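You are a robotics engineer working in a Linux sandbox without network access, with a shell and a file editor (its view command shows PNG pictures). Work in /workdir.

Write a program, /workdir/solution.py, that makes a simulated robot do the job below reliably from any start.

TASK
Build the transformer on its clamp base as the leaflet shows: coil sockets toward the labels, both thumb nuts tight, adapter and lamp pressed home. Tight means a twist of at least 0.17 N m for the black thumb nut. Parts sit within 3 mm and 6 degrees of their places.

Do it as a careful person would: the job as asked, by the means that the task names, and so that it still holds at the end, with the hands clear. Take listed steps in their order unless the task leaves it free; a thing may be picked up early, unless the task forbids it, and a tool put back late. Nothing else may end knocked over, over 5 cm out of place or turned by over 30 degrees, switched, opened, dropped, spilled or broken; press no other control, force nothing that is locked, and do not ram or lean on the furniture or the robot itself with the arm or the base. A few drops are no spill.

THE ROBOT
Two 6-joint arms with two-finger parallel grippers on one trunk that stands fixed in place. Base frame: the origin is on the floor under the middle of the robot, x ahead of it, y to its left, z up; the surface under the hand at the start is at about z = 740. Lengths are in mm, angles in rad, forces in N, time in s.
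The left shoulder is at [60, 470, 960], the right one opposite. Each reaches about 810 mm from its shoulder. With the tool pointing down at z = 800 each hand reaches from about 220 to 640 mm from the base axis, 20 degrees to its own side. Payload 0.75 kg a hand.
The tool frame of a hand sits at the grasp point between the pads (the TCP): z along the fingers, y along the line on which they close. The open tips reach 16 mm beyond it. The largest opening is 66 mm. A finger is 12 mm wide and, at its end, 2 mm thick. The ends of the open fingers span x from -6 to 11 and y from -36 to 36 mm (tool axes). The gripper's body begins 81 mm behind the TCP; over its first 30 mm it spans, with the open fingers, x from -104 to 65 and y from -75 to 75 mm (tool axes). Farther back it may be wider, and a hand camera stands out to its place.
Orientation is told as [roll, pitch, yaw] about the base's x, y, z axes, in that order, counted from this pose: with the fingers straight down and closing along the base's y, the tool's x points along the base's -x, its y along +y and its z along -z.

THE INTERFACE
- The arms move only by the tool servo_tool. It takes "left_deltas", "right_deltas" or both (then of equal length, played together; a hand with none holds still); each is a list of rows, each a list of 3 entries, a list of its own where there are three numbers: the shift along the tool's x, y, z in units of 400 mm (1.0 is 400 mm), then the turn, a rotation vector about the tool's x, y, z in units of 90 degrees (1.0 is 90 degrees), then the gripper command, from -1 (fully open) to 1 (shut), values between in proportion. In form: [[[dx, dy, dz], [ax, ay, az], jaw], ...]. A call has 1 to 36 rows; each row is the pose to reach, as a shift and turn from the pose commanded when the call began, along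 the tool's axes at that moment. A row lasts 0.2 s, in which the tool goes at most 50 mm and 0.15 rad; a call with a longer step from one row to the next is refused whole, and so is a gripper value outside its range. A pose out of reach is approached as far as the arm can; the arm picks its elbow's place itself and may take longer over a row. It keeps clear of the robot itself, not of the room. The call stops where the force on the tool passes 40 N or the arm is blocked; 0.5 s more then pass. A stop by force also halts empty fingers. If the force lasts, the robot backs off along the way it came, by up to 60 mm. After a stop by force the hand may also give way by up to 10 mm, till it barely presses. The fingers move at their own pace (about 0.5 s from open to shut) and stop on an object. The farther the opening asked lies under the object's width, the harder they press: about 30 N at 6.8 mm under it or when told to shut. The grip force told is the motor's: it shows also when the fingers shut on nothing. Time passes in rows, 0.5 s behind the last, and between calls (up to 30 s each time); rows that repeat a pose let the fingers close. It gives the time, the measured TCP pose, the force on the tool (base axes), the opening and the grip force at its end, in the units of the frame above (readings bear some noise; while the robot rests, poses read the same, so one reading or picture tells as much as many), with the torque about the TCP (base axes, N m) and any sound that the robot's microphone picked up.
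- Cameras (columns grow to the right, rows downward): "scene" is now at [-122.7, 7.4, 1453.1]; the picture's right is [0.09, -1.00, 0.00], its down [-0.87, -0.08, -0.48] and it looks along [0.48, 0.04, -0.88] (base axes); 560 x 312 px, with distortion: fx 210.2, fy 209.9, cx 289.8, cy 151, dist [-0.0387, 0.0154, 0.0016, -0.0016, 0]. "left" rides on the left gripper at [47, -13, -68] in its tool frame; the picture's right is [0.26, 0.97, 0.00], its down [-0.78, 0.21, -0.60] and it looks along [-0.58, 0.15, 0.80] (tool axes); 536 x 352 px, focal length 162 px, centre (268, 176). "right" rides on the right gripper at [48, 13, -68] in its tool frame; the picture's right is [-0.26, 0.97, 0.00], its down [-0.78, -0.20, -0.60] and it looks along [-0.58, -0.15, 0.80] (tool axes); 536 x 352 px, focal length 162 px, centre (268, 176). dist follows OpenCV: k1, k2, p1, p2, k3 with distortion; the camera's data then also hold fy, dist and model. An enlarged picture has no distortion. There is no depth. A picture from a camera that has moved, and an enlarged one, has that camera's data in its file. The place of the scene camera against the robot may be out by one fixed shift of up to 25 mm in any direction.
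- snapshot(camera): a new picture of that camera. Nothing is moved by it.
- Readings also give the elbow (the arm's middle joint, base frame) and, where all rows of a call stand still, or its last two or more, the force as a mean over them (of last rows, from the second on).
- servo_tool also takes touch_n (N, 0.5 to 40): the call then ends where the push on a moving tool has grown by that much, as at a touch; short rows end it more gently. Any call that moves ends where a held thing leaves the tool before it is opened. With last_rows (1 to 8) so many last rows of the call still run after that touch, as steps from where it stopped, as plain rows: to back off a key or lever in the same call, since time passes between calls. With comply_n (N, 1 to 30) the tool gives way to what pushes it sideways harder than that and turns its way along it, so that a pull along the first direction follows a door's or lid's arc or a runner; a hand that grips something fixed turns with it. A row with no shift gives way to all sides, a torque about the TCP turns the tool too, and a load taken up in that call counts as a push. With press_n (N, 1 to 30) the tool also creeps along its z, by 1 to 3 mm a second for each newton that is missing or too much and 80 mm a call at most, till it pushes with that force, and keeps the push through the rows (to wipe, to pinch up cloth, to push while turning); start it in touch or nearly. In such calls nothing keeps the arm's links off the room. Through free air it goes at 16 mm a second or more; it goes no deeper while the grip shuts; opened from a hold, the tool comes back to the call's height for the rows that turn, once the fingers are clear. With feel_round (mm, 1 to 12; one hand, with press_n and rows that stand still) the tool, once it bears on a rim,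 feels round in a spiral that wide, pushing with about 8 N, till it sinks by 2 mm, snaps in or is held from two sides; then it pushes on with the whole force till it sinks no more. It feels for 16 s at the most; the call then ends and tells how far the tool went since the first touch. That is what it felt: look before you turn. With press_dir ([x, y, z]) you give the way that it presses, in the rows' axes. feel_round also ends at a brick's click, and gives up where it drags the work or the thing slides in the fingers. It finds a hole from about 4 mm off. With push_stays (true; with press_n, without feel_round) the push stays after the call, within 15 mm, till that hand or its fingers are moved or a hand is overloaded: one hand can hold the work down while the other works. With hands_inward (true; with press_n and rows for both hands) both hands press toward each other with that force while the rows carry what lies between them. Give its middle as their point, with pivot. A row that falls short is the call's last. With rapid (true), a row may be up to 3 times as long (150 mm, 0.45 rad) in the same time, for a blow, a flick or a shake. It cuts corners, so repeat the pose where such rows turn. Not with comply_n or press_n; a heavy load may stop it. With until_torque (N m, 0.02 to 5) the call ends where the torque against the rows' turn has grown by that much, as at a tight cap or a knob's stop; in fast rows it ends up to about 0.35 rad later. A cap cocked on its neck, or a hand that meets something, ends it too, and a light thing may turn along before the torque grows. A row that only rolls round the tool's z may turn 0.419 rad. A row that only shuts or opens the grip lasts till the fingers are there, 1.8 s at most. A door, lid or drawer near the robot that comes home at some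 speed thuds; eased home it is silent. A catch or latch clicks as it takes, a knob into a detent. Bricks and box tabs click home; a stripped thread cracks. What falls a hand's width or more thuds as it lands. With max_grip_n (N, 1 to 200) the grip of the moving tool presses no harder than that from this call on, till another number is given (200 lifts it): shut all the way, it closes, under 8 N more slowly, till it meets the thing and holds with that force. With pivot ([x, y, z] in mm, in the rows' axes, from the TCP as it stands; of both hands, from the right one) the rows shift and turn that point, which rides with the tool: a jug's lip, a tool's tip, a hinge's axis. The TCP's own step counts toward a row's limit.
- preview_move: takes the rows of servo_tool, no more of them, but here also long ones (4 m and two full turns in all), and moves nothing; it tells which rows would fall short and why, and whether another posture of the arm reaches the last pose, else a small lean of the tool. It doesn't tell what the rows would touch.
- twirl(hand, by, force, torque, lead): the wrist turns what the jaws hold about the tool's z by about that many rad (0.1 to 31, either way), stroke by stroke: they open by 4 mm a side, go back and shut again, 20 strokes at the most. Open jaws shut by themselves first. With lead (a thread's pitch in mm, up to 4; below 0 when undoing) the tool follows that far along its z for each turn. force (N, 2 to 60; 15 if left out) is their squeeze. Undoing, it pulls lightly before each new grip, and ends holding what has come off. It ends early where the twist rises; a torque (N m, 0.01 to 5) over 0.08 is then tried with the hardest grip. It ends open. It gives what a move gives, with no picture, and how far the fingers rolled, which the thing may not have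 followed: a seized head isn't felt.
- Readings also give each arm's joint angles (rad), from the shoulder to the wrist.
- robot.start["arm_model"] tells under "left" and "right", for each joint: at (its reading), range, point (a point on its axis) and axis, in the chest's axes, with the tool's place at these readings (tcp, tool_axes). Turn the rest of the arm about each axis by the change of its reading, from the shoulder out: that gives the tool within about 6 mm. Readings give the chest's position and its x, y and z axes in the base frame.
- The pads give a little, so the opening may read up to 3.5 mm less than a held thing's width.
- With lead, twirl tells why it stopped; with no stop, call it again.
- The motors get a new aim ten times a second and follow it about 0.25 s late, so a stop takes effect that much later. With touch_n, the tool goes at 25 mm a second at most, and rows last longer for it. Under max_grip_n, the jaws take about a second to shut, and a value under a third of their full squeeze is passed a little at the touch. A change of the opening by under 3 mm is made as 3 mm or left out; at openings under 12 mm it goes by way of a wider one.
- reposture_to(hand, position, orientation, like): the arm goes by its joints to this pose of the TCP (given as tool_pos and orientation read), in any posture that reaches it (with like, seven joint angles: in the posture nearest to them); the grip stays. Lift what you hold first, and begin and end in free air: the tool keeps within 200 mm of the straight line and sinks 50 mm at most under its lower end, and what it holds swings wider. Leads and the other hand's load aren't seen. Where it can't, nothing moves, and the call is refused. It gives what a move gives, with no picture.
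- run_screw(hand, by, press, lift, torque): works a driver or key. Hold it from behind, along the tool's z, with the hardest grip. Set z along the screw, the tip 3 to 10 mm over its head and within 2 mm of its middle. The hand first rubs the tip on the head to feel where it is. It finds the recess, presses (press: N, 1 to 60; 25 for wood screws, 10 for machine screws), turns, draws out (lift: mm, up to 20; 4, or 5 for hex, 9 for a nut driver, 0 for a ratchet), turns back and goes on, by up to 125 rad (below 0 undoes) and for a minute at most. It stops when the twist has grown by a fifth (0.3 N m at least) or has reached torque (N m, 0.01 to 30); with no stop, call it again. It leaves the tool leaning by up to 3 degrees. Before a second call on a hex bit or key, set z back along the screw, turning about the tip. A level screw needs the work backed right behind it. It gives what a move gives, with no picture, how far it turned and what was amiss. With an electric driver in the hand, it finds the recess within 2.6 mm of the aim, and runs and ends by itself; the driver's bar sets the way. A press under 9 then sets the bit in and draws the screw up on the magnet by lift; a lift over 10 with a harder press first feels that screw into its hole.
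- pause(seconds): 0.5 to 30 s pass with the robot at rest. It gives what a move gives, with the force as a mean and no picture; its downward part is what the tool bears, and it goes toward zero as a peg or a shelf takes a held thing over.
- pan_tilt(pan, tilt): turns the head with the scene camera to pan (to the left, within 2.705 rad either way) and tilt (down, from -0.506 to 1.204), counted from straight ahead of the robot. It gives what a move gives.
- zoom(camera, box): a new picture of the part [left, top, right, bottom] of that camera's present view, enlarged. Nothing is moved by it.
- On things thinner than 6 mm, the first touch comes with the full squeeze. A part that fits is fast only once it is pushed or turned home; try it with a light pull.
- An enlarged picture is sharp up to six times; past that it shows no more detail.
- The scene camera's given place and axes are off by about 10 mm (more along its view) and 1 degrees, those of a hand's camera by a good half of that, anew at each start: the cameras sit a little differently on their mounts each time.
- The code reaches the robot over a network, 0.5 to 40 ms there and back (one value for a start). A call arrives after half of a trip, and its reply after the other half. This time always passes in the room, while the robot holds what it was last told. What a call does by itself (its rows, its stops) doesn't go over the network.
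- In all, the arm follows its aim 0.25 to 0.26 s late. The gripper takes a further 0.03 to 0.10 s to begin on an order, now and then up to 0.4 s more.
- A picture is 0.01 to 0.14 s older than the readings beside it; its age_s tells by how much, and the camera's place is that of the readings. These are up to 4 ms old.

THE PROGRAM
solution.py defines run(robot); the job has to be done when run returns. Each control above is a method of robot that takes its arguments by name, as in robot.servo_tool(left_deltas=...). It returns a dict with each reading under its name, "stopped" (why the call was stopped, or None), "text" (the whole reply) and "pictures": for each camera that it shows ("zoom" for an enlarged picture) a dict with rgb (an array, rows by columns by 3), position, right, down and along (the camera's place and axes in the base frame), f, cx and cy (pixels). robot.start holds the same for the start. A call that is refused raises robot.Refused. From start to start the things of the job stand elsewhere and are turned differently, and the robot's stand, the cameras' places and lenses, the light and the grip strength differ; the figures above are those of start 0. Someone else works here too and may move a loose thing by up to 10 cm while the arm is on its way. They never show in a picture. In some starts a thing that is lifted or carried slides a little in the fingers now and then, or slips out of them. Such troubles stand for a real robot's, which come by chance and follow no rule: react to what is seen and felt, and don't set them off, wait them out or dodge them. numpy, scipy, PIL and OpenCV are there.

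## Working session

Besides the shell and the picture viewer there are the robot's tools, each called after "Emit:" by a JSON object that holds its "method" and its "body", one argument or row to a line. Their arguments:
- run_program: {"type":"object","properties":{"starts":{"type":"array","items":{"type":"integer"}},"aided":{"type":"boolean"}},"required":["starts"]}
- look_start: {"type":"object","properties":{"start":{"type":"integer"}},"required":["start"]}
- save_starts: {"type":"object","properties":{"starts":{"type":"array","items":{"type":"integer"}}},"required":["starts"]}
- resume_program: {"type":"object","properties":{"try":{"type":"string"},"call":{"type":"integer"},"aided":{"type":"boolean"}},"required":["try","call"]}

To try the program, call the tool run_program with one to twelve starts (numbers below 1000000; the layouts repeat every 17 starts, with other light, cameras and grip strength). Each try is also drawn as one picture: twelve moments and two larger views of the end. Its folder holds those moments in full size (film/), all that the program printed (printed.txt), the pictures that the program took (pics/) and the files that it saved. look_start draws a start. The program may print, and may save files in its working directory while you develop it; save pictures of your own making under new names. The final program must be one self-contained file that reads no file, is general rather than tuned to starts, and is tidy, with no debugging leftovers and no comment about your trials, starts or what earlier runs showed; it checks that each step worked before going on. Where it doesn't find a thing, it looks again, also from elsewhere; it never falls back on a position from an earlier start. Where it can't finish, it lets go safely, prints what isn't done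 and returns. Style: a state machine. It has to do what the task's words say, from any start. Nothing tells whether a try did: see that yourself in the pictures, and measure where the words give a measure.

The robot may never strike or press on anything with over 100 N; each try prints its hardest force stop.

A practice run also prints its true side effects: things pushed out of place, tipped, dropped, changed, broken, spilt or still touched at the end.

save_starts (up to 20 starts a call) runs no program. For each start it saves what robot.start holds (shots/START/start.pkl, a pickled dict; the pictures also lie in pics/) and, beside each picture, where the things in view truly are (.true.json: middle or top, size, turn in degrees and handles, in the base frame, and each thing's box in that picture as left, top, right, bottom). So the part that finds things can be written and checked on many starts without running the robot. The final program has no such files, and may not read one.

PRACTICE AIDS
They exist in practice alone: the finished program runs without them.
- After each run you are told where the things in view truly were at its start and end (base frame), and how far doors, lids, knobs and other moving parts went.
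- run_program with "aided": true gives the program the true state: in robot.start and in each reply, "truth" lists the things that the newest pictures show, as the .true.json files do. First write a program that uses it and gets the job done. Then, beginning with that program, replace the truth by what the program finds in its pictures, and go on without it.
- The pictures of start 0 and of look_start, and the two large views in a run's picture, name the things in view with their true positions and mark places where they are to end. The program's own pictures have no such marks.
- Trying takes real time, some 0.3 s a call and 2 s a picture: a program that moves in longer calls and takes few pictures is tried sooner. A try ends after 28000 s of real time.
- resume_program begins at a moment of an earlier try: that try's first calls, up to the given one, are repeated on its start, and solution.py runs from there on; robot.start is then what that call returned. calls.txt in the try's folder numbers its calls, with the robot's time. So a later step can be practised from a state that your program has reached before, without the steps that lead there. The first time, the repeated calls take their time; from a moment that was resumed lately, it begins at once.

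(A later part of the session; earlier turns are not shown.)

View /workdir/tmp/a.png

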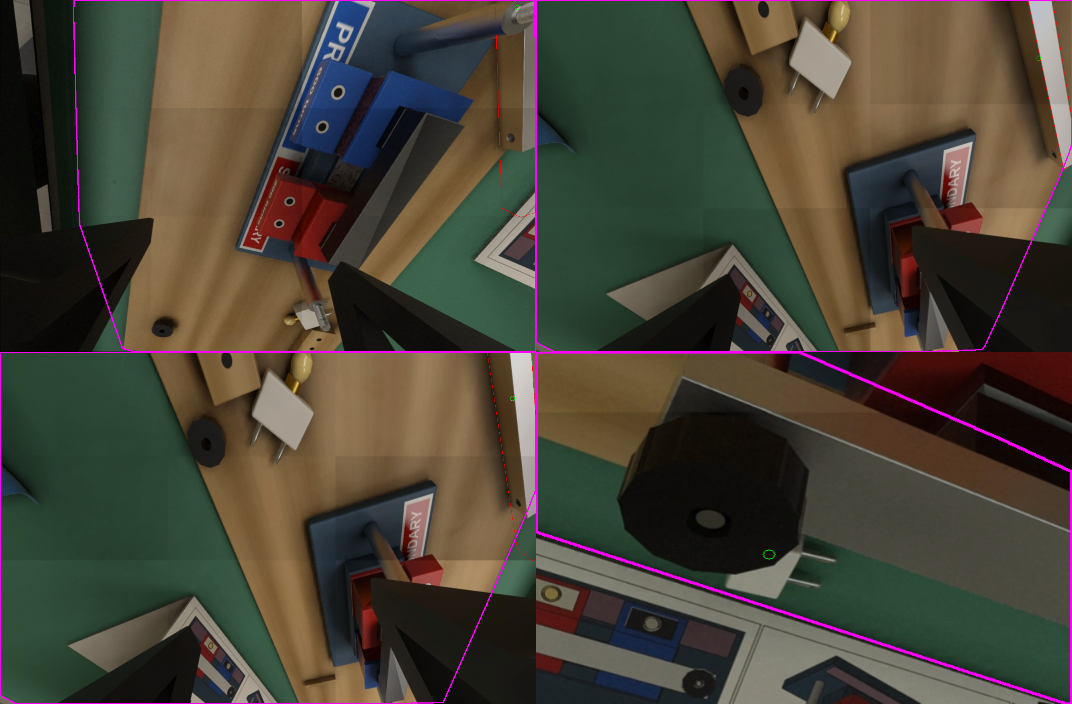

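Emit:
{"method": "run_program", "body": {
  "starts": [117,134,123,125,126,127,128,129,130,131,132,133],
  "aided": true
}}

```text
start 117: the program ran to its end; ended at 997 s after 899 calls; force stops 0; side effects: none; picture: runs/057_start117/film.png
truly, at the start (base frame, mm): horseshoe core middle [620.0, 308.0, 750.0], turned 87.0 degrees; iron yoke middle [397.0, 285.0, 759.0], turned -73.0 degrees; clamp bar middle [522.0, 265.0, 764.0], turned -90.0 degrees; blue coil middle [411.0, -174.0, 771.0], turned -98.0 degrees; red coil middle [362.0, -92.0, 771.0], turned -82.0 degrees; black thumb nut middle [302.0, 156.0, 756.0], turned 57.0 degrees; black thumb nut middle [332.0, -260.0, 747.0], turned 123.0 degrees; coax adapter middle [431.0, -250.0, 754.0], turned -14.0 degrees; white lamp module middle [600.0, -170.0, 748.0], turned -3.0 degrees; clamp base middle [445.0, 70.0, 813.0], turned -90.0 degrees; transformer kit board middle [435.0, 70.0, 754.0], turned -90.0 degrees; blue cloth middle [764.0, -225.0, 763.0], its own corners [[787.0, -183.0, 741.0], [835.0, -295.0, 746.0], [657.0, -260.0, 741.0], [706.0, -101.0, 747.0]], 20% lying open
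truly, at the end (base frame, mm): horseshoe core middle [445.0, 69.0, 798.0], turned 90.0 degrees; iron yoke middle [445.0, 69.0, 843.0], turned 90.0 degrees; clamp bar middle [445.0, 69.0, 858.0], turned -90.0 degrees; blue coil middle [432.0, 105.0, 805.0], turned -90.0 degrees; red coil middle [433.0, 35.0, 805.0], turned -90.0 degrees; black thumb nut middle [445.0, 152.0, 871.0], turned 175.0 degrees; black thumb nut middle [445.0, -12.0, 871.0], turned 50.0 degrees; coax adapter middle [408.0, 105.0, 815.0], turned 90.0 degrees; white lamp module middle [409.0, 34.0, 817.0], turned 90.0 degrees; orange resistor module middle [528.0, 598.0, 767.0], turned -90.0 degrees; brown resistor module middle [529.0, 643.0, 767.0], turned -90.0 degrees; link module middle [579.0, 598.0, 767.0], turned -90.0 degrees; transistor module middle [529.0, 688.0, 767.0], turned -90.0 degrees; link module middle [580.0, 643.0, 767.0], turned -90.0 degrees
red coil: the right arm was stopped: stopped in row 9 (right hand): the held thing left the tool; the commanded pose is now the measured one
The transformer is built.

start 134: the program ran to its end; ended at 923 s after 814 calls; force stops 0; side effects: none; picture: runs/057_start134/film.png
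truly, at the start (base frame, mm): horseshoe core middle [620.0, 308.0, 750.0], turned 87.0 degrees; iron yoke middle [397.0, 285.0, 759.0], turned -73.0 degrees; clamp bar middle [522.0, 265.0, 764.0], turned -90.0 degrees; blue coil middle [411.0, -174.0, 771.0], turned -98.0 degrees; red coil middle [362.0, -92.0, 771.0], turned -82.0 degrees; black thumb nut middle [302.0, 156.0, 756.0], turned 57.0 degrees; black thumb nut middle [332.0, -260.0, 747.0], turned 123.0 degrees; coax adapter middle [431.0, -250.0, 754.0], turned -14.0 degrees; white lamp module middle [600.0, -170.0, 748.0], turned -3.0 degrees; clamp base middle [445.0, 70.0, 813.0], turned -90.0 degrees; transformer kit board middle [435.0, 70.0, 754.0], turned -90.0 degrees
truly, at the end (base frame, mm): horseshoe core middle [445.0, 70.0, 798.0], turned 90.0 degrees; iron yoke middle [444.0, 70.0, 843.0], turned 90.0 degrees; clamp bar middle [445.0, 70.0, 858.0], turned -91.0 degrees; blue coil middle [432.0, 105.0, 805.0], turned -91.0 degrees; red coil middle [432.0, 34.0, 805.0], turned -90.0 degrees; black thumb nut middle [445.0, 152.0, 871.0], turned 80.0 degrees; black thumb nut middle [445.0, -12.0, 871.0], turned -82.0 degrees; coax adapter middle [408.0, 106.0, 815.0], turned 89.0 degrees; white lamp module middle [408.0, 34.0, 817.0], turned 90.0 degrees; orange resistor module middle [528.0, 598.0, 767.0], turned -90.0 degrees; brown resistor module middle [529.0, 643.0, 767.0], turned -90.0 degrees; link module middle [579.0, 598.0, 767.0], turned -90.0 degrees; transistor module middle [529.0, 688.0, 767.0], turned -90.0 degrees
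The transformer is built.

start 123: the program ran to its end; ended at 1028 s after 868 calls; force stops 0; side effects: none; picture: runs/057_start123/film.png
truly, at the start (base frame, mm): horseshoe core middle [617.0, 148.0, 750.0], turned 93.0 degrees; iron yoke middle [412.0, 285.0, 759.0], turned -108.0 degrees; clamp bar middle [522.0, 265.0, 764.0], turned -90.0 degrees; blue coil middle [432.0, -180.0, 771.0], turned -90.0 degrees; red coil middle [432.0, -95.0, 771.0], turned -90.0 degrees; black thumb nut middle [636.0, -120.0, 747.0], turned -30.0 degrees; black thumb nut middle [345.0, -170.0, 756.0], turned 90.0 degrees; coax adapter middle [461.0, -257.0, 753.0], turned -151.0 degrees; white lamp module middle [608.0, -199.0, 748.0], turned 150.0 degrees; clamp base middle [445.0, 70.0, 813.0], turned -90.0 degrees; transformer kit board middle [435.0, 70.0, 754.0], turned -90.0 degrees
truly, at the end (base frame, mm): horseshoe core middle [445.0, 69.0, 798.0], turned 90.0 degrees; iron yoke middle [447.0, 70.0, 843.0], turned 90.0 degrees; clamp bar middle [445.0, 69.0, 858.0], turned 89.0 degrees; blue coil middle [433.0, 105.0, 805.0], turned -90.0 degrees; red coil middle [432.0, 34.0, 805.0], turned -90.0 degrees; black thumb nut middle [445.0, 152.0, 871.0], turned 31.0 degrees; black thumb nut middle [445.0, -12.0, 871.0], turned -119.0 degrees; coax adapter middle [408.0, 105.0, 815.0], turned 90.0 degrees; white lamp module middle [408.0, 33.0, 817.0], turned 90.0 degrees; orange resistor module middle [528.0, 598.0, 767.0], turned -90.0 degrees; brown resistor module middle [529.0, 643.0, 767.0], turned -90.0 degrees; link module middle [579.0, 598.0, 767.0], turned -90.0 degrees; transistor module middle [529.0, 688.0, 767.0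], turned -90.0 degrees; link module middle [580.0, 643.0, 767.0], turned -90.0 degrees
yoke: the left arm was stopped: stopped in row 5 (left hand): the held thing left the tool; the commanded pose is now the measured one
The transformer is built.

start 125: the program ran to its end; ended at 932 s after 785 calls; force stops 0; side effects: none; picture: runs/057_start125/film.png
truly, at the start (base frame, mm): horseshoe core middle [431.0, 292.0, 784.0], turned 91.0 degrees; iron yoke middle [326.0, 249.0, 759.0], turned 22.0 degrees; clamp bar middle [522.0, 265.0, 764.0], turned -90.0 degrees; blue coil middle [432.0, -180.0, 771.0], turned -90.0 degrees; red coil middle [480.0, -94.0, 771.0], turned 178.0 degrees; black thumb nut middle [298.0, -296.0, 747.0], turned 159.0 degrees; black thumb nut middle [335.0, -213.0, 756.0], turned 73.0 degrees; coax adapter middle [509.0, -234.0, 757.0], turned 88.0 degrees; white lamp module middle [593.0, -123.0, 748.0], turned -164.0 degrees; clamp base middle [445.0, 70.0, 813.0], turned -90.0 degrees; transformer kit board middle [435.0, 70.0, 754.0], turned -90.0 degrees
truly, at the end (base frame, mm): horseshoe core middle [444.0, 70.0, 798.0], turned -90.0 degrees; iron yoke middle [445.0, 70.0, 843.0], turned -90.0 degrees; clamp bar middle [445.0, 69.0, 858.0], turned 90.0 degrees; blue coil middle [431.0, 105.0, 805.0], turned -91.0 degrees; red coil middle [432.0, 34.0, 805.0], turned -90.0 degrees; black thumb nut middle [444.0, -12.0, 871.0], turned -25.0 degrees; black thumb nut middle [444.0, 152.0, 871.0], turned -101.0 degrees; coax adapter middle [407.0, 106.0, 815.0], turned 89.0 degrees; white lamp module middle [407.0, 33.0, 817.0], turned 90.0 degrees; orange resistor module middle [528.0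, 598.0, 767.0], turned -90.0 degrees; brown resistor module middle [529.0, 643.0, 767.0], turned -90.0 degrees; link module middle [579.0, 598.0, 767.0], turned -90.0 degrees; transistor module middle [529.0, 688.0, 767.0], turned -90.0 degrees
The transformer is built.

start 126: the program ran to its end; ended at 937 s after 795 calls; force stops 0; side effects: none; picture: runs/057_start126/film.png
truly, at the start (base frame, mm): horseshoe core middle [324.0, 245.0, 784.0], turned -14.0 degrees; iron yoke middle [273.0, 64.0, 750.0], turned 95.0 degrees; clamp bar middle [522.0, 265.0, 764.0], turned -90.0 degrees; blue coil middle [441.0, -156.0, 771.0], turned 86.0 degrees; red coil middle [432.0, -95.0, 771.0], turned -90.0 degrees; black thumb nut middle [569.0, -143.0, 756.0], turned 105.0 degrees; black thumb nut middle [345.0, -170.0, 756.0], turned 90.0 degrees; coax adapter middle [475.0, -288.0, 748.0], turned 170.0 degrees; white lamp module middle [602.0, -246.0, 748.0], turned 177.0 degrees; clamp base middle [445.0, 70.0, 813.0], turned -90.0 degrees; transformer kit board middle [435.0, 70.0, 754.0], turned -90.0 degrees; transformer leaflet middle [715.0, 203.0, 873.0], turned -83.0 degrees
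truly, at the end (base frame, mm): horseshoe core middle [445.0, 70.0, 798.0], turned -90.0 degrees; iron yoke middle [446.0, 71.0, 843.0], turned -90.0 degrees; clamp bar middle [446.0, 70.0, 858.0], turned 90.0 degrees; blue coil middle [433.0, 106.0, 805.0], turned -90.0 degrees; red coil middle [433.0, 34.0, 805.0], turned -90.0 degrees; black thumb nut middle [445.0, 152.0, 871.0], turned -29.0 degrees; black thumb nut middle [445.0, -12.0, 871.0], turned -88.0 degrees; coax adapter middle [408.0, 106.0, 815.0], turned 90.0 degrees; white lamp module middle [408.0, 34.0, 817.0], turned 90.0 degrees; orange resistor module middle [528.0, 598.0, 767.0], turned -90.0 degrees; brown resistor module middle [529.0, 643.0, 767.0], turned -90.0 degrees; link module middle [579.0, 598.0, 767.0], turned -90.0 degrees; transistor module middle [529.0, 688.0, 767.0], turned -90.0 degrees; link module middle [580.0, 643.0, 767.0], turned -90.0 degrees
The transformer is built.

start 127: the program ran to its end; ended at 1053 s after 891 calls; force stops 0; side effects: none; picture: runs/057_start127/film.png
truly, at the start (base frame, mm): horseshoe core middle [452.0, 256.0, 784.0], turned 8.0 degrees; iron yoke middle [301.0, 202.0, 759.0], turned -106.0 degrees; clamp bar middle [522.0, 265.0, 764.0], turned -90.0 degrees; blue coil middle [412.0, -173.0, 771.0], turned 105.0 degrees; red coil middle [432.0, -95.0, 771.0], turned -90.0 degrees; black thumb nut middle [567.0, -92.0, 756.0], turned -164.0 degrees; black thumb nut middle [345.0, -170.0, 756.0], turned 90.0 degrees; coax adapter middle [461.0, -276.0, 748.0], turned -95.0 degrees; white lamp module middle [578.0, 51.0, 755.0], turned 2.0 degrees; clamp base middle [445.0, 70.0, 813.0], turned -90.0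 degrees; transformer kit board middle [435.0, 70.0, 754.0], turned -90.0 degrees; transformer leaflet middle [731.0, 127.0, 873.0], turned -91.0 degrees; orange resistor module middle [528.0, 598.0, 767.0], turned -90.0 degrees; link module middle [579.0, 598.0, 767.0], turned -90.0 degrees
truly, at the end (base frame, mm): horseshoe core middle [445.0, 70.0, 798.0], turned 90.0 degrees; iron yoke middle [445.0, 71.0, 843.0], turned 91.0 degrees; clamp bar middle [445.0, 70.0, 858.0], turned 90.0 degrees; blue coil middle [433.0, 105.0, 805.0], turned -91.0 degrees; red coil middle [432.0, 34.0, 805.0], turned -90.0 degrees; black thumb nut middle [445.0, 152.0, 871.0], turned -104.0 degrees; black thumb nut middle [445.0, -12.0, 871.0], turned -62.0 degrees; coax adapter middle [408.0, 106.0, 815.0], turned 89.0 degrees; white lamp module middle [408.0, 34.0, 817.0], turned 90.0 degrees; orange resistor module middle [528.0, 598.0, 767.0], turned -90.0 degrees; brown resistor module middle [529.0, 643.0, 767.0], turned -90.0 degrees; link module middle [579.0, 598.0, 767.0], turned -90.0 degrees; transistor module middle [529.0, 688.0, 767.0], turned -90.0 degrees; link module middle [580.0, 643.0, 767.0], turned -90.0 degrees
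red coil: the right arm was stopped: stopped in row 9 (right hand): the held thing left the tool; the commanded pose is now the measured one
The transformer is built.

start 128: the program ran to its end; ended at 1010 s after 880 calls; force stops 0; side effects: none; picture: runs/057_start128/film.png
truly, at the start (base frame, mm): horseshoe core middle [450.0, 265.0, 784.0], turned -90.0 degrees; iron yoke middle [333.0, 288.0, 759.0], turned -32.0 degrees; clamp bar middle [522.0, 265.0, 764.0], turned -90.0 degrees; blue coil middle [432.0, -180.0, 771.0], turned -90.0 degrees; red coil middle [608.0, -130.0, 767.0], turned -79.0 degrees; black thumb nut middle [507.0, -92.0, 756.0], turned 82.0 degrees; black thumb nut middle [345.0, -170.0, 756.0], turned 90.0 degrees; coax adapter middle [533.0, -255.0, 751.0], turned -178.0 degrees; white lamp module middle [301.0, -214.0, 757.0], turned -65.0 degrees; clamp base middle [445.0, 70.0, 813.0], turned -90.0 degrees; transformer kit board middle [435.0, 70.0, 754.0], turned -90.0 degrees; transformer leaflet middle [743.0, 153.0, 873.0], turned -90.0 degrees
truly, at the end (base frame, mm): horseshoe core middle [446.0, 69.0, 798.0], turned 90.0 degrees; iron yoke middle [446.0, 70.0, 843.0], turned 90.0 degrees; clamp bar middle [446.0, 69.0, 858.0], turned 90.0 degrees; blue coil middle [433.0, 105.0, 805.0], turned -90.0 degrees; red coil middle [433.0, 34.0, 805.0], turned -90.0 degrees; black thumb nut middle [446.0, 152.0, 871.0], turned 156.0 degrees; black thumb nut middle [446.0, -12.0, 871.0], turned -106.0 degrees; coax adapter middle [409.0, 105.0, 815.0], turned 90.0 degrees; white lamp module middle [409.0, 34.0, 817.0], turned 90.0 degrees; orange resistor module middle [528.0, 598.0,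 767.0], turned -90.0 degrees; brown resistor module middle [529.0, 643.0, 767.0], turned -90.0 degrees; link module middle [579.0, 598.0, 767.0], turned -90.0 degrees; transistor module middle [529.0, 688.0, 767.0], turned -90.0 degrees; link module middle [580.0, 643.0, 767.0], turned -90.0 degrees
The transformer is built.

start 129: the program ran to its end; ended at 960 s after 861 calls; force stops 0; side effects: none; picture: runs/057_start129/film.png
truly, at the start (base frame, mm): horseshoe core middle [634.0, 253.0, 775.0], turned 89.0 degrees; iron yoke middle [490.0, 316.0, 759.0], turned 33.0 degrees; clamp bar middle [572.0, 315.0, 764.0], turned -90.0 degrees; blue coil middle [476.0, -127.0, 771.0], turned 2.0 degrees; red coil middle [482.0, -45.0, 771.0], turned -90.0 degrees; black thumb nut middle [365.0, -62.0, 756.0], turned 45.0 degrees; black thumb nut middle [407.0, -110.0, 756.0], turned -18.0 degrees; coax adapter middle [490.0, -188.0, 757.0], turned 165.0 degrees; white lamp module middle [633.0, -94.0, 754.0], turned -20.0 degrees; clamp base middle [495.0, 120.0, 813.0], turned -90.0 degrees; transformer kit board middle [485.0, 120.0, 754.0], turned -90.0 degrees
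truly, at the end (base frame, mm): horseshoe core middle [494.0, 120.0, 798.0], turned 89.0 degrees; iron yoke middle [495.0, 120.0, 843.0], turned 89.0 degrees; clamp bar middle [494.0, 120.0, 858.0], turned -91.0 degrees; blue coil middle [482.0, 156.0, 805.0], turned -91.0 degrees; red coil middle [481.0, 86.0, 805.0], turned -91.0 degrees; black thumb nut middle [495.0, 202.0, 871.0], turned 112.0 degrees; black thumb nut middle [493.0, 38.0, 871.0], turned -133.0 degrees; coax adapter middle [457.0, 156.0, 815.0], turned 89.0 degrees; white lamp module middle [456.0, 86.0, 817.0], turned 89.0 degrees
yoke: it is not where it was
The transformer is built.

start 130: the program ran to its end; ended at 958 s after 890 calls; force stops 0; side effects: none; picture: runs/057_start130/film.png
truly, at the start (base frame, mm): horseshoe core middle [566.0, 278.0, 784.0], turned 85.0 degrees; iron yoke middle [303.0, 257.0, 759.0], turned 114.0 degrees; clamp bar middle [522.0, 265.0, 764.0], turned -90.0 degrees; blue coil middle [433.0, -180.0, 771.0], turned -90.0 degrees; red coil middle [592.0, -209.0, 767.0], turned -9.0 degrees; black thumb nut middle [301.0, -154.0, 756.0], turned 17.0 degrees; black thumb nut middle [345.0, -170.0, 756.0], turned 90.0 degrees; coax adapter middle [503.0, -276.0, 748.0], turned -116.0 degrees; white lamp module middle [568.0, 136.0, 757.0], turned -77.0 degrees; clamp base middle [445.0, 70.0, 813.0], turned -90.0 degrees; transformer kit board middle [435.0, 70.0, 754.0], turned -90.0 degrees; transformer leaflet middle [723.0, 116.0, 873.0], turned -90.0 degrees
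truly, at the end (base frame, mm): horseshoe core middle [445.0, 69.0, 798.0], turned 90.0 degrees; iron yoke middle [446.0, 69.0, 843.0], turned -90.0 degrees; clamp bar middle [445.0, 69.0, 858.0], turned 89.0 degrees; blue coil middle [432.0, 105.0, 805.0], turned -90.0 degrees; red coil middle [432.0, 33.0, 805.0], turned -90.0 degrees; black thumb nut middle [444.0, -13.0, 871.0], turned -176.0 degrees; black thumb nut middle [445.0, 151.0, 871.0], turned -30.0 degrees; coax adapter middle [408.0, 105.0, 815.0], turned 90.0 degrees; white lamp module middle [408.0, 33.0, 817.0], turned 90.0 degrees; orange resistor module middle [528.0, 598.0, 767.0], turned -90.0 degrees; brown resistor module middle [528.0, 643.0, 767.0], turned -90.0 degrees; link module middle [579.0, 598.0, 767.0], turned -90.0 degrees; transistor module middle [528.0, 688.0, 767.0], turned -90.0 degrees
The transformer is built.

start 131: the program ran to its end; ended at 865 s after 788 calls; force stops 0; side effects: none; picture: runs/057_start131/film.png
truly, at the start (base frame, mm): horseshoe core middle [471.0, 265.0, 784.0], turned -94.0 degrees; iron yoke middle [375.0, 265.0, 759.0], turned -90.0 degrees; clamp bar middle [522.0, 265.0, 764.0], turned -90.0 degrees; blue coil middle [433.0, -180.0, 771.0], turned -90.0 degrees; red coil middle [474.0, -95.0, 771.0], turned -91.0 degrees; black thumb nut middle [632.0, -120.0, 747.0], turned -166.0 degrees; black thumb nut middle [345.0, -170.0, 756.0], turned 90.0 degrees; coax adapter middle [382.0, -263.0, 748.0], turned -110.0 degrees; white lamp module middle [592.0, -173.0, 748.0], turned 177.0 degrees; clamp base middle [445.0, 70.0, 813.0], turned -90.0 degrees; transformer kit board middle [435.0, 70.0, 754.0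], turned -90.0 degrees
truly, at the end (base frame, mm): horseshoe core middle [445.0, 69.0, 798.0], turned 90.0 degrees; iron yoke middle [445.0, 68.0, 843.0], turned -90.0 degrees; clamp bar middle [446.0, 69.0, 858.0], turned -90.0 degrees; blue coil middle [432.0, 104.0, 805.0], turned -90.0 degrees; red coil middle [433.0, 34.0, 805.0], turned -90.0 degrees; black thumb nut middle [445.0, 151.0, 871.0], turned -130.0 degrees; black thumb nut middle [445.0, -13.0, 871.0], turned -93.0 degrees; coax adapter middle [323.0, 5.0, 757.0], turned -179.0 degrees; white lamp module middle [592.0, -173.0, 748.0], turned 177.0 degrees; transformer kit board middle [435.0, 70.0, 754.0], turned -90.0 degrees; clamp base middle [445.0, 69.0, 813.0], turned -90.0 degrees; orange resistor module middle [528.0, 598.0, 767.0], turned -90.0 degrees; brown resistor module middle [529.0, 643.0, 767.0], turned -90.0 degrees; transformer leaflet middle [721.0, 128.0, 873.0], turned -93.0 degrees; link module middle [579.0, 598.0, 767.0], turned -90.0 degrees; transistor module middle [529.0, 688.0, 767.0], turned -90.0 degrees
adapter: it has slid in the fingers
adapter: it has slid in the fingers
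adapter: it has slid in the fingers
adapter: it has slid in the fingers
adapter: no free path for the right arm
adapter: no free path for the right arm
adapter: no free path for the right arm
adapter: no free path for the right arm
adapter: no free path for the right arm
adapter: no free path for the right arm
adapter: no free path for the right arm
adapter: no free path for the right arm
adapter: no free path for the right arm
adapter: no free path for the right arm
adapter: no free path for the right arm
adapter: no free path for the right arm
adapter: no free path for the right arm
adapter: no free path for the right arm
adapter: no free path for the right arm
adapter: no free path for the right arm
adapter: no free path for the right arm
adapter: no free path for the right arm
adapter: no free path for the right arm
adapter: no free path for the right arm
adapter: no free path for the right arm
adapter: no free path for the right arm
adapter: no free path for the right arm
adapter: no free path for the right arm
adapter: no free path for the right arm
adapter: no free path for the right arm
adapter: no free path for the right arm
adapter: no free path for the right arm
adapter: no free path for the right arm
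adapter: no free path for the right arm
adapter: no free path for the right arm
adapter: no free path for the right arm
adapter: no free path for the right arm
adapter: no free path for the right arm
adapter: no free path for the right arm
adapter: no free path for the right arm
Not done: adapter, lamp

start 132: the program ran to its end; ended at 908 s after 758 calls; force stops 0; side effects: none; picture: runs/057_start132/film.png
truly, at the start (base frame, mm): horseshoe core middle [450.0, 265.0, 784.0], turned -90.0 degrees; iron yoke middle [314.0, 242.0, 759.0], turned 110.0 degrees; clamp bar middle [522.0, 265.0, 764.0], turned -90.0 degrees; blue coil middle [417.0, -158.0, 771.0], turned 5.0 degrees; red coil middle [541.0, -272.0, 767.0], turned 150.0 degrees; black thumb nut middle [626.0, -100.0, 747.0], turned -115.0 degrees; black thumb nut middle [345.0, -170.0, 756.0], turned 90.0 degrees; coax adapter middle [389.0, -257.0, 750.0], turned -173.0 degrees; white lamp module middle [489.0, -115.0, 757.0], turned 109.0 degrees; clamp base middle [445.0, 70.0, 813.0], turned -90.0 degrees; transformer kit board middle [435.0, 70.0, 754.0], turned -90.0 degrees; transformer leaflet middle [737.0, 191.0, 873.0], turned -102.0 degrees
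truly, at the end (base frame, mm): horseshoe core middle [445.0, 69.0, 798.0], turned 90.0 degrees; iron yoke middle [445.0, 69.0, 843.0], turned -90.0 degrees; clamp bar middle [445.0, 69.0, 858.0], turned 90.0 degrees; blue coil middle [432.0, 104.0, 805.0], turned -91.0 degrees; red coil middle [432.0, 33.0, 805.0], turned -90.0 degrees; black thumb nut middle [445.0, 151.0, 871.0], turned -82.0 degrees; black thumb nut middle [445.0, -13.0, 871.0], turned -56.0 degrees; coax adapter middle [408.0, 105.0, 815.0], turned 89.0 degrees; white lamp module middle [408.0, 33.0, 817.0], turned 90.0 degrees; orange resistor module middle [528.0, 598.0, 767.0], turned -90.0 degrees; brown resistor module middle [529.0, 643.0, 767.0], turned -90.0 degrees; link module middle [579.0, 598.0, 767.0], turned -90.0 degrees; transistor module middle [529.0, 688.0, 767.0], turned -90.0 degrees
The transformer is built.

start 133: the program ran to its end; ended at 816 s after 717 calls; force stops 0; side effects: none; picture: runs/057_start133/film.png
truly, at the start (base frame, mm): horseshoe core middle [305.0, 121.0, 784.0], turned -93.0 degrees; iron yoke middle [598.0, 86.0, 750.0], turned -94.0 degrees; clamp bar middle [522.0, 165.0, 764.0], turned -90.0 degrees; blue coil middle [433.0, -280.0, 771.0], turned -90.0 degrees; red coil middle [590.0, -309.0, 768.0], turned 56.0 degrees; black thumb nut middle [304.0, -27.0, 756.0], turned -131.0 degrees; black thumb nut middle [345.0, -270.0, 756.0], turned 90.0 degrees; coax adapter middle [475.0, -353.0, 754.0], turned 137.0 degrees; white lamp module middle [289.0, -279.0, 754.0], turned 126.0 degrees; clamp base middle [445.0, -30.0, 813.0], turned -90.0 degrees; transformer kit board middle [435.0, -30.0, 754.0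], turned -90.0 degrees
truly, at the end (base frame, mm): horseshoe core middle [445.0, -30.0, 798.0], turned -90.0 degrees; iron yoke middle [444.0, -30.0, 843.0], turned -90.0 degrees; clamp bar middle [444.0, -30.0, 858.0], turned -90.0 degrees; blue coil middle [432.0, 5.0, 805.0], turned -90.0 degrees; red coil middle [432.0, -66.0, 805.0], turned -90.0 degrees; black thumb nut middle [445.0, 52.0, 871.0], turned -60.0 degrees; black thumb nut middle [445.0, -112.0, 871.0], turned 118.0 degrees; coax adapter middle [408.0, 5.0, 815.0], turned 90.0 degrees; white lamp module middle [408.0, -66.0, 817.0], turned 90.0 degrees; orange resistor module middle [528.0, 498.0, 767.0], turned -90.0 degrees; brown resistor module middle [528.0, 543.0, 767.0], turned -90.0 degrees; transistor module middle [528.0, 588.0, 767.0], turned -90.0 degrees; link module middle [579.0, 498.0, 767.0], turned -90.0 degrees; link module middle [579.0, 543.0, 767.0], turned -90.0 degrees; orange resistor module middle [579.0, 588.0, 767.0], turned -90.0 degrees
The transformer is built.
```

```bash
cd /workdir && grep -n "adapter" runs/057_start131/trace.txt | head -3; grep -v "  fit " runs/057_start131/trace.txt | awk '/adapter (left|right) at/{f=1} f' | cut -c1-170 | head -90
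```

```text
21:[15 10s]    locate scene adapter False 1.27 [ 378.7 -249.8  748.5   58.6  -83.7  -83.7] 0.62
22:[15 10s]    fit s adapter ok n103 s0.63 v1.00 m0 [ 1.2 -0.7 -1.8 -0.1  0.   0. ]
1560:[737 824s] adapter right at [ 378.7 -267.   748.5   57.9  -84.5  -84.5] grasp [13.3 17.9  0.  90.  -0.  -0. ] rest [349.7 -59.8 757.5  52.4 -90.7 -90.7]
[737 824s] adapter right at [ 378.7 -267.   748.5   57.9  -84.5  -84.5] grasp [13.3 17.9  0.  90.  -0.  -0. ] rest [349.7 -59.8 757.5  52.4 -90.7 -90.7]
[737 824s] == approach (1855)
[744 830s]    locate right adapter False 1.49 [ 378.9 -266.8  748.5   58.1  -84.3  -84.1] 0.69
[744 830s] == grasp (1866)
[748 834s]   off [  0.6  -0.4 -19.9  -0.2  -0.5  -0.1]
[750 836s]   off [  1.3   0.2 -15.9  -0.3   0.1  -0.1]
[752 837s]   off [-0.9 -0.4 -0.3  0.1  0.1  0. ]
[753 838s]   width 20.9 22 33.4
[755 840s]   in hand [-1.3  0.2 -1.6  0.8  2.7 -0.3]
[755 840s] == carry (1883)
[755 840s] == set_down (1883)
[758 843s] SETBACK adapter it has slid in the fingers
[758 843s] == recover (1890)
[763 845s] SETBACK adapter it has slid in the fingers
[763 845s] == recover (1896)
[768 847s] SETBACK adapter it has slid in the fingers
[768 847s] == recover (1903)
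[773 850s] == carry (1909)
[773 850s] == set_down (1910)
[776 855s] SETBACK adapter it has slid in the fingers
[776 855s] == recover (1920)
[780 857s] == carry (1925)
[780 857s] == set_down (1926)
[788 865s] == choose (1941)
[788 865s] adapter left at [324.8   1.8 757.5   0.3 127.4 127. ] grasp [  0.   12.6   5.6  95.8 -95.8  47.3] rest False
[788 865s] == approach (1942)
[788 865s] SETBACK adapter no free path for the right arm
[788 865s] == recover (1943)
[788 865s] == search (1943)
[788 865s] SETBACK adapter no free path for the right arm
[788 865s] == recover (1943)
[788 865s] == search (1943)
[788 865s] SETBACK adapter no free path for the right arm
[788 865s] == recover (1943)
[788 865s] == search (1943)
[788 865s] SETBACK adapter no free path for the right arm
[788 865s] == recover (1943)
[788 865s] == search (1943)
[788 865s] SETBACK adapter no free path for the right arm
[788 865s] == recover (1943)
[788 865s] == search (1943)
[788 865s] SETBACK adapter no free path for the right arm
[788 865s] == recover (1943)
[788 865s] == search (1943)
[788 865s] SETBACK adapter no free path for the right arm
[788 865s] == recover (1943)
[788 865s] == search (1943)
[788 865s] SETBACK adapter no free path for the right arm
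[788 865s] == recover (1943)
[788 865s] == search (1943)
[788 865s] SETBACK adapter no free path for the right arm
[788 865s] == recover (1943)
[788 865s] == search (1943)
[788 865s] SETBACK adapter no free path for the right arm
[788 865s] == recover (1943)
[788 865s] == search (1943)
[788 865s] SETBACK adapter no free path for the right arm
[788 865s] == recover (1943)
[788 865s] == search (1943)
[788 865s] SETBACK adapter no free path for the right arm
[788 865s] == recover (1944)
[788 865s] == search (1944)
[788 865s] SETBACK adapter no free path for the right arm
[788 865s] == recover (1944)
[788 865s] == search (1944)
[788 865s] SETBACK adapter no free path for the right arm
[788 865s] == recover (1944)
[788 865s] == search (1944)
[788 865s] SETBACK adapter no free path for the right arm
[788 865s] == recover (1944)
[788 865s] == search (1944)
[788 865s] SETBACK adapter no free path for the right arm
[788 865s] == recover (1944)
[788 865s] == search (1944)
[788 865s] SETBACK adapter no free path for the right arm
[788 865s] == recover (1944)
[788 865s] == search (1944)
[788 865s] SETBACK adapter no free path for the right arm
[788 865s] == recover (1944)
[788 865s] == search (1944)
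[788 865s] SETBACK adapter no free path for the right arm
[788 865s] == recover (1944)
[788 865s] == search (1944)
[788 865s] SETBACK adapter no free path for the right arm
[788 865s] == recover (1944)
[788 865s] == search (1944)
[788 865s] SETBACK adapter no free path for the right arm
[788 865s] == recover (1944)
[788 865s] == search (1944)
[788 865s] SETBACK adapter no free path for the right arm
```

View /workdir/runs/057_start131/film.png

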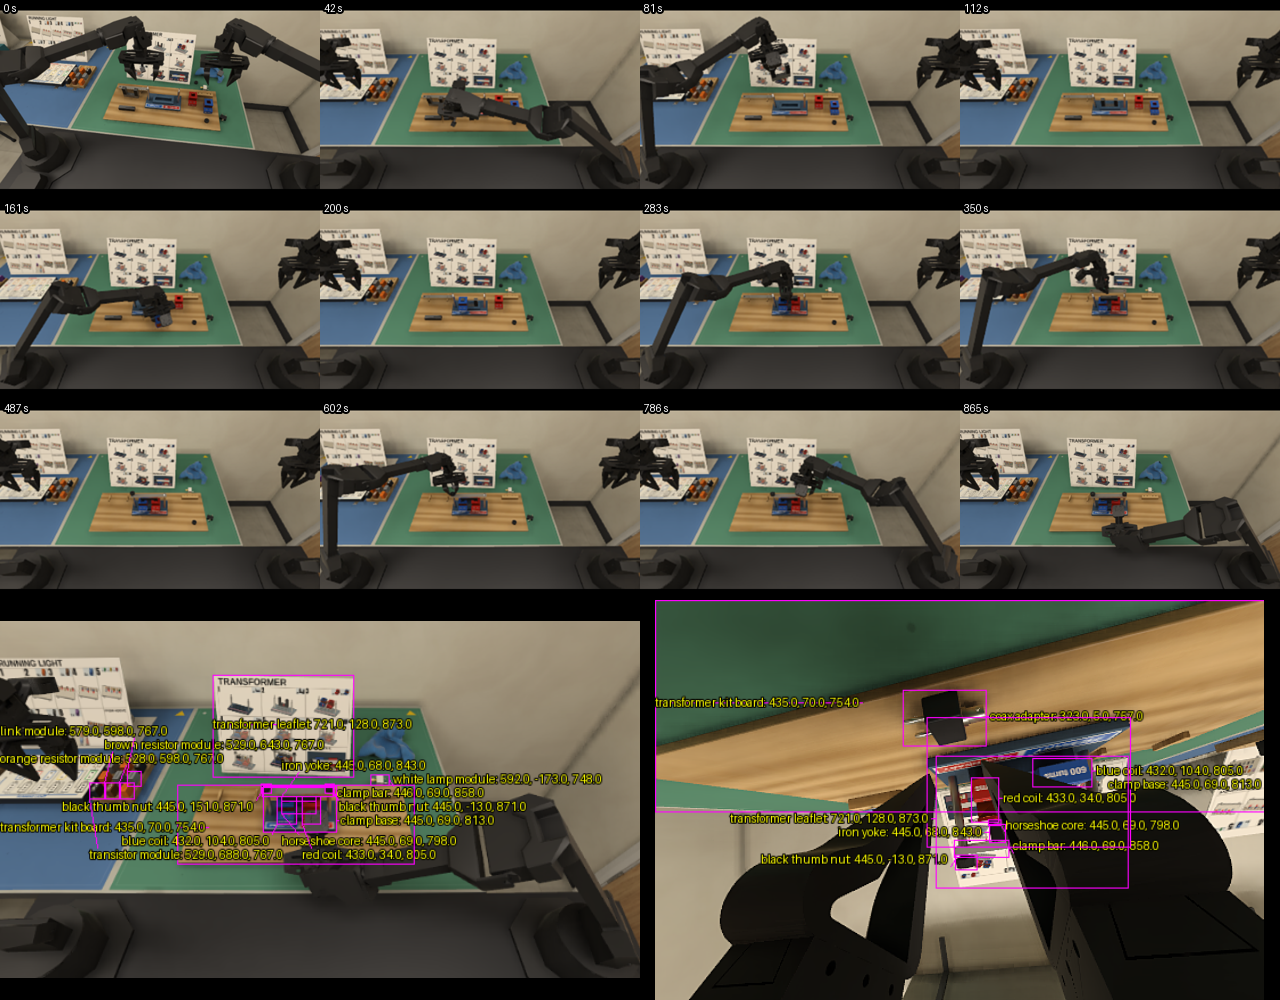

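```bash
cd /workdir && sed -n 56,260p src/f_plan.py
```

```text
class Space(Ground):
    """The ground grown by several margins, to test points for the room they have."""

    ROOMS = np.array([1, 3, 6, 9, 12, 18, 36, 48, 60, 72])

    def __init__(self, things):
        super().__init__(things)
        grown, layers = self.heights, []
        cross, square = (cv2.getStructuringElement(shape, (3, 3)) for shape in (cv2.MORPH_CROSS, cv2.MORPH_RECT))
        for room in range(1, self.ROOMS[-1] + 1):
            grown = cv2.dilate(grown, square) + 1 if room % 3 == 1 else np.maximum(cv2.dilate(grown, cross), grown + 1)
            if room in self.ROOMS:
                layers.append((grown * 16).astype(np.int16))
        self.layers = np.stack(layers).ravel()

    def grown(self, points, room, wider=0):
        """The height under points of the ground grown by room; wider goes that many layers further."""
        layer = np.clip(np.searchsorted(self.ROOMS, room) + wider, 0, len(self.ROOMS) - 1)
        cell = self.cell(points)
        return self.layers[(layer * self.SIZE[0] + cell[..., 0]) * self.SIZE[1] + cell[..., 1]] / np.float32(16)

    def cramped(self, points, room, wider=0):
        return self.grown(points, room, wider) > points[..., 2]


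def carried(T, points):
    """The points of a body at each of the poses T."""
    T = T.astype(np.float32)
    return points.astype(np.float32) @ np.swapaxes(T[:, :3, :3], 1, 2) + T[:, None, :3, 3]


def body(arm, q, opening):
    """Points on the hand and along the forearm for each of the postures, and the room they need."""
    T, elbow, wrist, _ = chain(q)
    skin, room = hand_skin(arm.side, 2 * round(opening / 2 + 0.3))
    hand = carried(arm.root.place @ T, np.vstack([skin, [(0, 0, -150), (0, 0, -175)]]))
    forearm = apply(arm.root.place, wrist[:, None] + np.linspace(0, 1, 8)[:, None] * (elbow - wrist)[:, None])
    return np.concatenate([hand, forearm.astype(np.float32)], 1), np.r_[room, 36, 36, np.full(8, 48)]


def posture_costs(space, arm, T, weight, opening, lift, lenient=False):
    """What it costs to stand at each tool pose and to rise from it by lift; infinite if that cannot be."""
    q, above, leeway = arm.posture_for(T), arm.posture_for(pose(lift * UP) @ T), 0.08 * lenient
    smooth = np.abs(q - above).max(1) < 0.7 + leeway
    cost = np.where(smooth, np.maximum(strain(q, leeway), strain(above, leeway)), np.inf)
    overload = np.maximum(burden(q, weight) - arm.strength + 0.5, 0)
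    stooping = np.where(q[:, 1] > 1.1 + leeway, np.inf, 3 * ramp(q[:, 1], 0.9, 1.1))
    cost += 0.7 * overload + np.where(overload > 0.5, stooping, 0)
    for grudge in arm.grudges:
        cost += np.exp(-(((T - grudge) * (2, 2, 2, 0.02)) ** 2).sum((1, 2)))
    possible = np.flatnonzero(np.isfinite(cost))
    for batch in np.array_split(possible, len(possible) // 1000 + 1):
        points, room = body(arm, q[batch], opening)
        hit = space.cramped(points[:, room > lenient], room[room > lenient], -lenient).any(1)
        cost[batch[hit]] = np.inf
        for wider, price in ((1, 0.1), (2, 0.04)):
            cost[batch[~hit]] += price * np.sqrt(space.cramped(points[~hit], room, wider).sum(1))
    return cost


# ---------------------------------------------------------------------------
# Paths through free space
# ---------------------------------------------------------------------------

def raised(q, height, way=UP):
    """The posture with the hand higher up, drawn in toward the shoulder where it must be."""
    T = shifted(forward(q), height * way)
    wrist = T[:3, 3] - HAND_LENGTH * T[:3, 2]
    limit = np.sqrt(max(max(585, norm(chain(q)[2])) ** 2 - wrist[2] ** 2, 1))
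    T[:2, 3] -= unit(wrist[:2]) * max(norm(wrist[:2]) - limit, 0)
    return np.clip(inverse(T), np.minimum(LOWEST, q), np.maximum(HIGHEST, q))


def folding(arm, q, shoulder, random, daring):
    """Waypoints from q that fold the hand in under the arm, so that the shoulder can rise to an angle."""
    swung = q + random.normal(0, 0.3 * daring) * np.array([1, 0, 0, 0, 0, 0])
    tucked = np.array([swung[0], q[1], 0.5, 0, 2.15, np.clip(q[5] + random.normal(0, daring), -2.8, 2.8)])
    folded = tucked.copy()
    while burden(folded, arm.weight) > arm.strength - 0.2:
        folded[2] += 0.03
    return [swung, tucked, folded, folded + max(q[1] - shoulder, 0.3) * np.array([0, -1, 1, 0, 0, 0])]


def plan_path(space, arm, goal):
    """Waypoints from the arm's posture to goal that keep the hand and its load clear."""
    start = arm.posture
    load = apply(arm.load.local, arm.load.kind.skin) if arm.load else np.zeros((0, 3))
    if start[1] - goal[1] < 0.07:
        goal = arm.within_strength(start, goal)

    def crowding(a, b):
        """For postures from a to b: whether the arm is cramped, and whether it is near anything."""
        q = np.linspace(a, b, int(norm((b - a) * (600, 600, 450, 230, 230, 120)) / 6) + 2)
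        points, room = body(arm, q, arm.opening)
        points = np.concatenate([points, carried(arm.root.place @ forward(q), load)], 1)
        room = np.r_[room, np.ones(len(load))]
        return space.cramped(points, room, -1).any(1), space.cramped(points, np.maximum(room + 6, 12)).any(1)

    def too_heavy(a, b):
        return (a[1] - b[1]) * arm.overloaded(np.linspace(a, b, 12)).mean() > 0.01

    def clear(way):
        return not any(too_heavy(a, b) or crowding(a, b)[1].any() for a, b in zip(way, way[1:]))

    def exits(q, leaving):
        """Lists of waypoints that lead from q into the open."""
        found = [] if crowding(q, q)[1][0] else [[q]]
        way = [q]
        for height in (25, 55, 95, 145, 205):
            above = raised(q, height)
            if leaving:
                above = arm.within_strength(q, above)
            elif arm.overloaded(q):
                above = above if above[1] < q[1] else with_shoulder_at(q[1], above)
            way = way + [above]
            hit, near = crowding(way[-2], way[-1])
            if hit[2:].any():
                break
            if not near[-1]:
                straight = not crowding(q, way[-1])[0][2:].any() and height < 60
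                found.append([q, way[-1]] if straight else [q, way[1 if len(way) < 5 else 2], way[-1]])
        return found

    def length(way):
        return sum(norm((b - a) * (500, 500, 300, 200, 200, 120)) + 40 for a, b in zip(way, way[1:]))

    if length([start, goal]) < 130 and not too_heavy(start, goal) and not crowding(start, goal)[0].any():
        return [goal]
    pairs = sorted(itertools.product(exits(start, True), exits(goal, False)), key=lambda p: length(p[0] + p[1][::-1]))
    for out, into in pairs:
        if clear([out[-1], into[-1]]):
            return out[1:] + into[::-1]
    random = np.random.default_rng(0)
    for attempt in range(400 if pairs else 0):
        out, into = pairs[random.integers(len(pairs))]
        a, b, daring = out[-1], into[-1], 0.5 + attempt / 130
        if arm.overloaded(a) and (attempt % 2 or b[1] < a[1]):
            vias = folding(arm, a, b[1], random, daring)
            sunk = np.array(vias) + (0, 0.06 * (1 - attempt / 400), 0, 0, 0, 0)  # the shoulder gives way meanwhile
            if crowding(*sunk[:2])[1].any() or crowding(*sunk[1:3])[1].any():
                continue
        else:
            detour = random.normal((0, -0.3, 0.15, 0, 0, 0), (0.2, 0.25, 0.25, 0.4, 0.4, 0.5)) * daring
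            vias = [np.clip((a + b) / 2 + detour, LOWEST + 0.1, HIGHEST - 0.1)]
        if clear([a, *vias, b]):
            return out[1:] + vias + into[::-1]
    raise Setback(f"no free path for the {arm.side} arm")


# ---------------------------------------------------------------------------
# Choosing a grasp, and where to set a part down if one grasp cannot do it all
# ---------------------------------------------------------------------------

GRASP_PLAY, RELEASE_PLAY = 10.0, 6.0


def hand_fits(kind, tool, opening, up):
    """Whether the hand can come down to the pose tool, in a part's frame, without meeting the part."""
    skin, room = hand_skin("left", opening)
    rise = unit(up - (up @ tool[:3, 1]) * tool[:3, 1])
    points = np.vstack([apply(tool, skin) + height * rise for height in (0, 15, 35)])
    near = np.linalg.norm(points - kind.shape.middle, axis=1) < kind.shape.radius + 6
    return (kind.shape.gap(points[near]) > np.tile(np.where(room > 3, 5, -0.1), 3)[near]).all()


def insecurity(kind, tools, points, up):
    """A cost for grasps that lean, close up and down, or let the part's weight turn it between the pads."""
    axis = tools[:, :3, 1]
    twist = (np.cross(kind.balance - points, up) * axis).sum(1) * kind.weight
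    return 0.7 * (1 + tools[:, :3, 2] @ up) + 4 * (axis @ up) ** 2 + (twist / 70) ** 2


def clumsiness(T):
    """A cost for tool poses at which to let go; infinite if one finger would be left under the part."""
    slant = np.abs(T[..., 2, 1])
    return np.where(slant < 0.8, 0.7 * (1 + T[..., 2, 2]) + 4 * slant ** 2, np.inf)


class Grasps:
    """All the proper ways to hold a kind of part: tool poses in the part's frame."""

    def __init__(self, kind):
        rows = []
        for point, axis, width, cost in kind.grips:
            first = unit(np.cross(axis, UP if abs(axis[2]) < 0.5 else X_AXIS))
            for angle, side, depth in itertools.product(np.arange(48) * 7.5 * DEG, SIDES, (6.5, 3.0)):
                z, y = turn(angle * axis) @ first, side * axis
                R = np.c_[np.cross(y, z), y, z]
                rows.append((pose(point + R @ (depth * UP - FINGERTIP), R), point, width, cost + (6.5 - depth) / 7))
        self.kind, self._usable = kind, {}
        self.tool, self.point, self.width, self.cost = map(np.array, zip(*rows))

    def usable(self, up):
        """The grasps that can be taken from above while the part's direction up is up, and their costs."""
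        key = tuple(np.round(up, 2) + 0.0)
        if key not in self._usable:
            index = np.flatnonzero((np.abs(self.tool[:, :3, 1] @ up) < 0.5) & (self.tool[:, :3, 2] @ up < -0.2))
            index = np.array([i for i in index if hand_fits(self.kind, self.tool[i], self.width[i], up)], int)
            self._usable[key] = index, self.cost[index] + insecurity(self.kind, self.tool[index], self.point[index], up)
        return self._usable[key]

    def transfer(self, arm, i, rest=None):
        return Transfer(arm, self.tool[i], self.point[i], self.tool[i, :3, 1], self.width[i], self.width[i],
                        self.width[i] + GRASP_PLAY, to_seat=rest is None, rest=rest)
```

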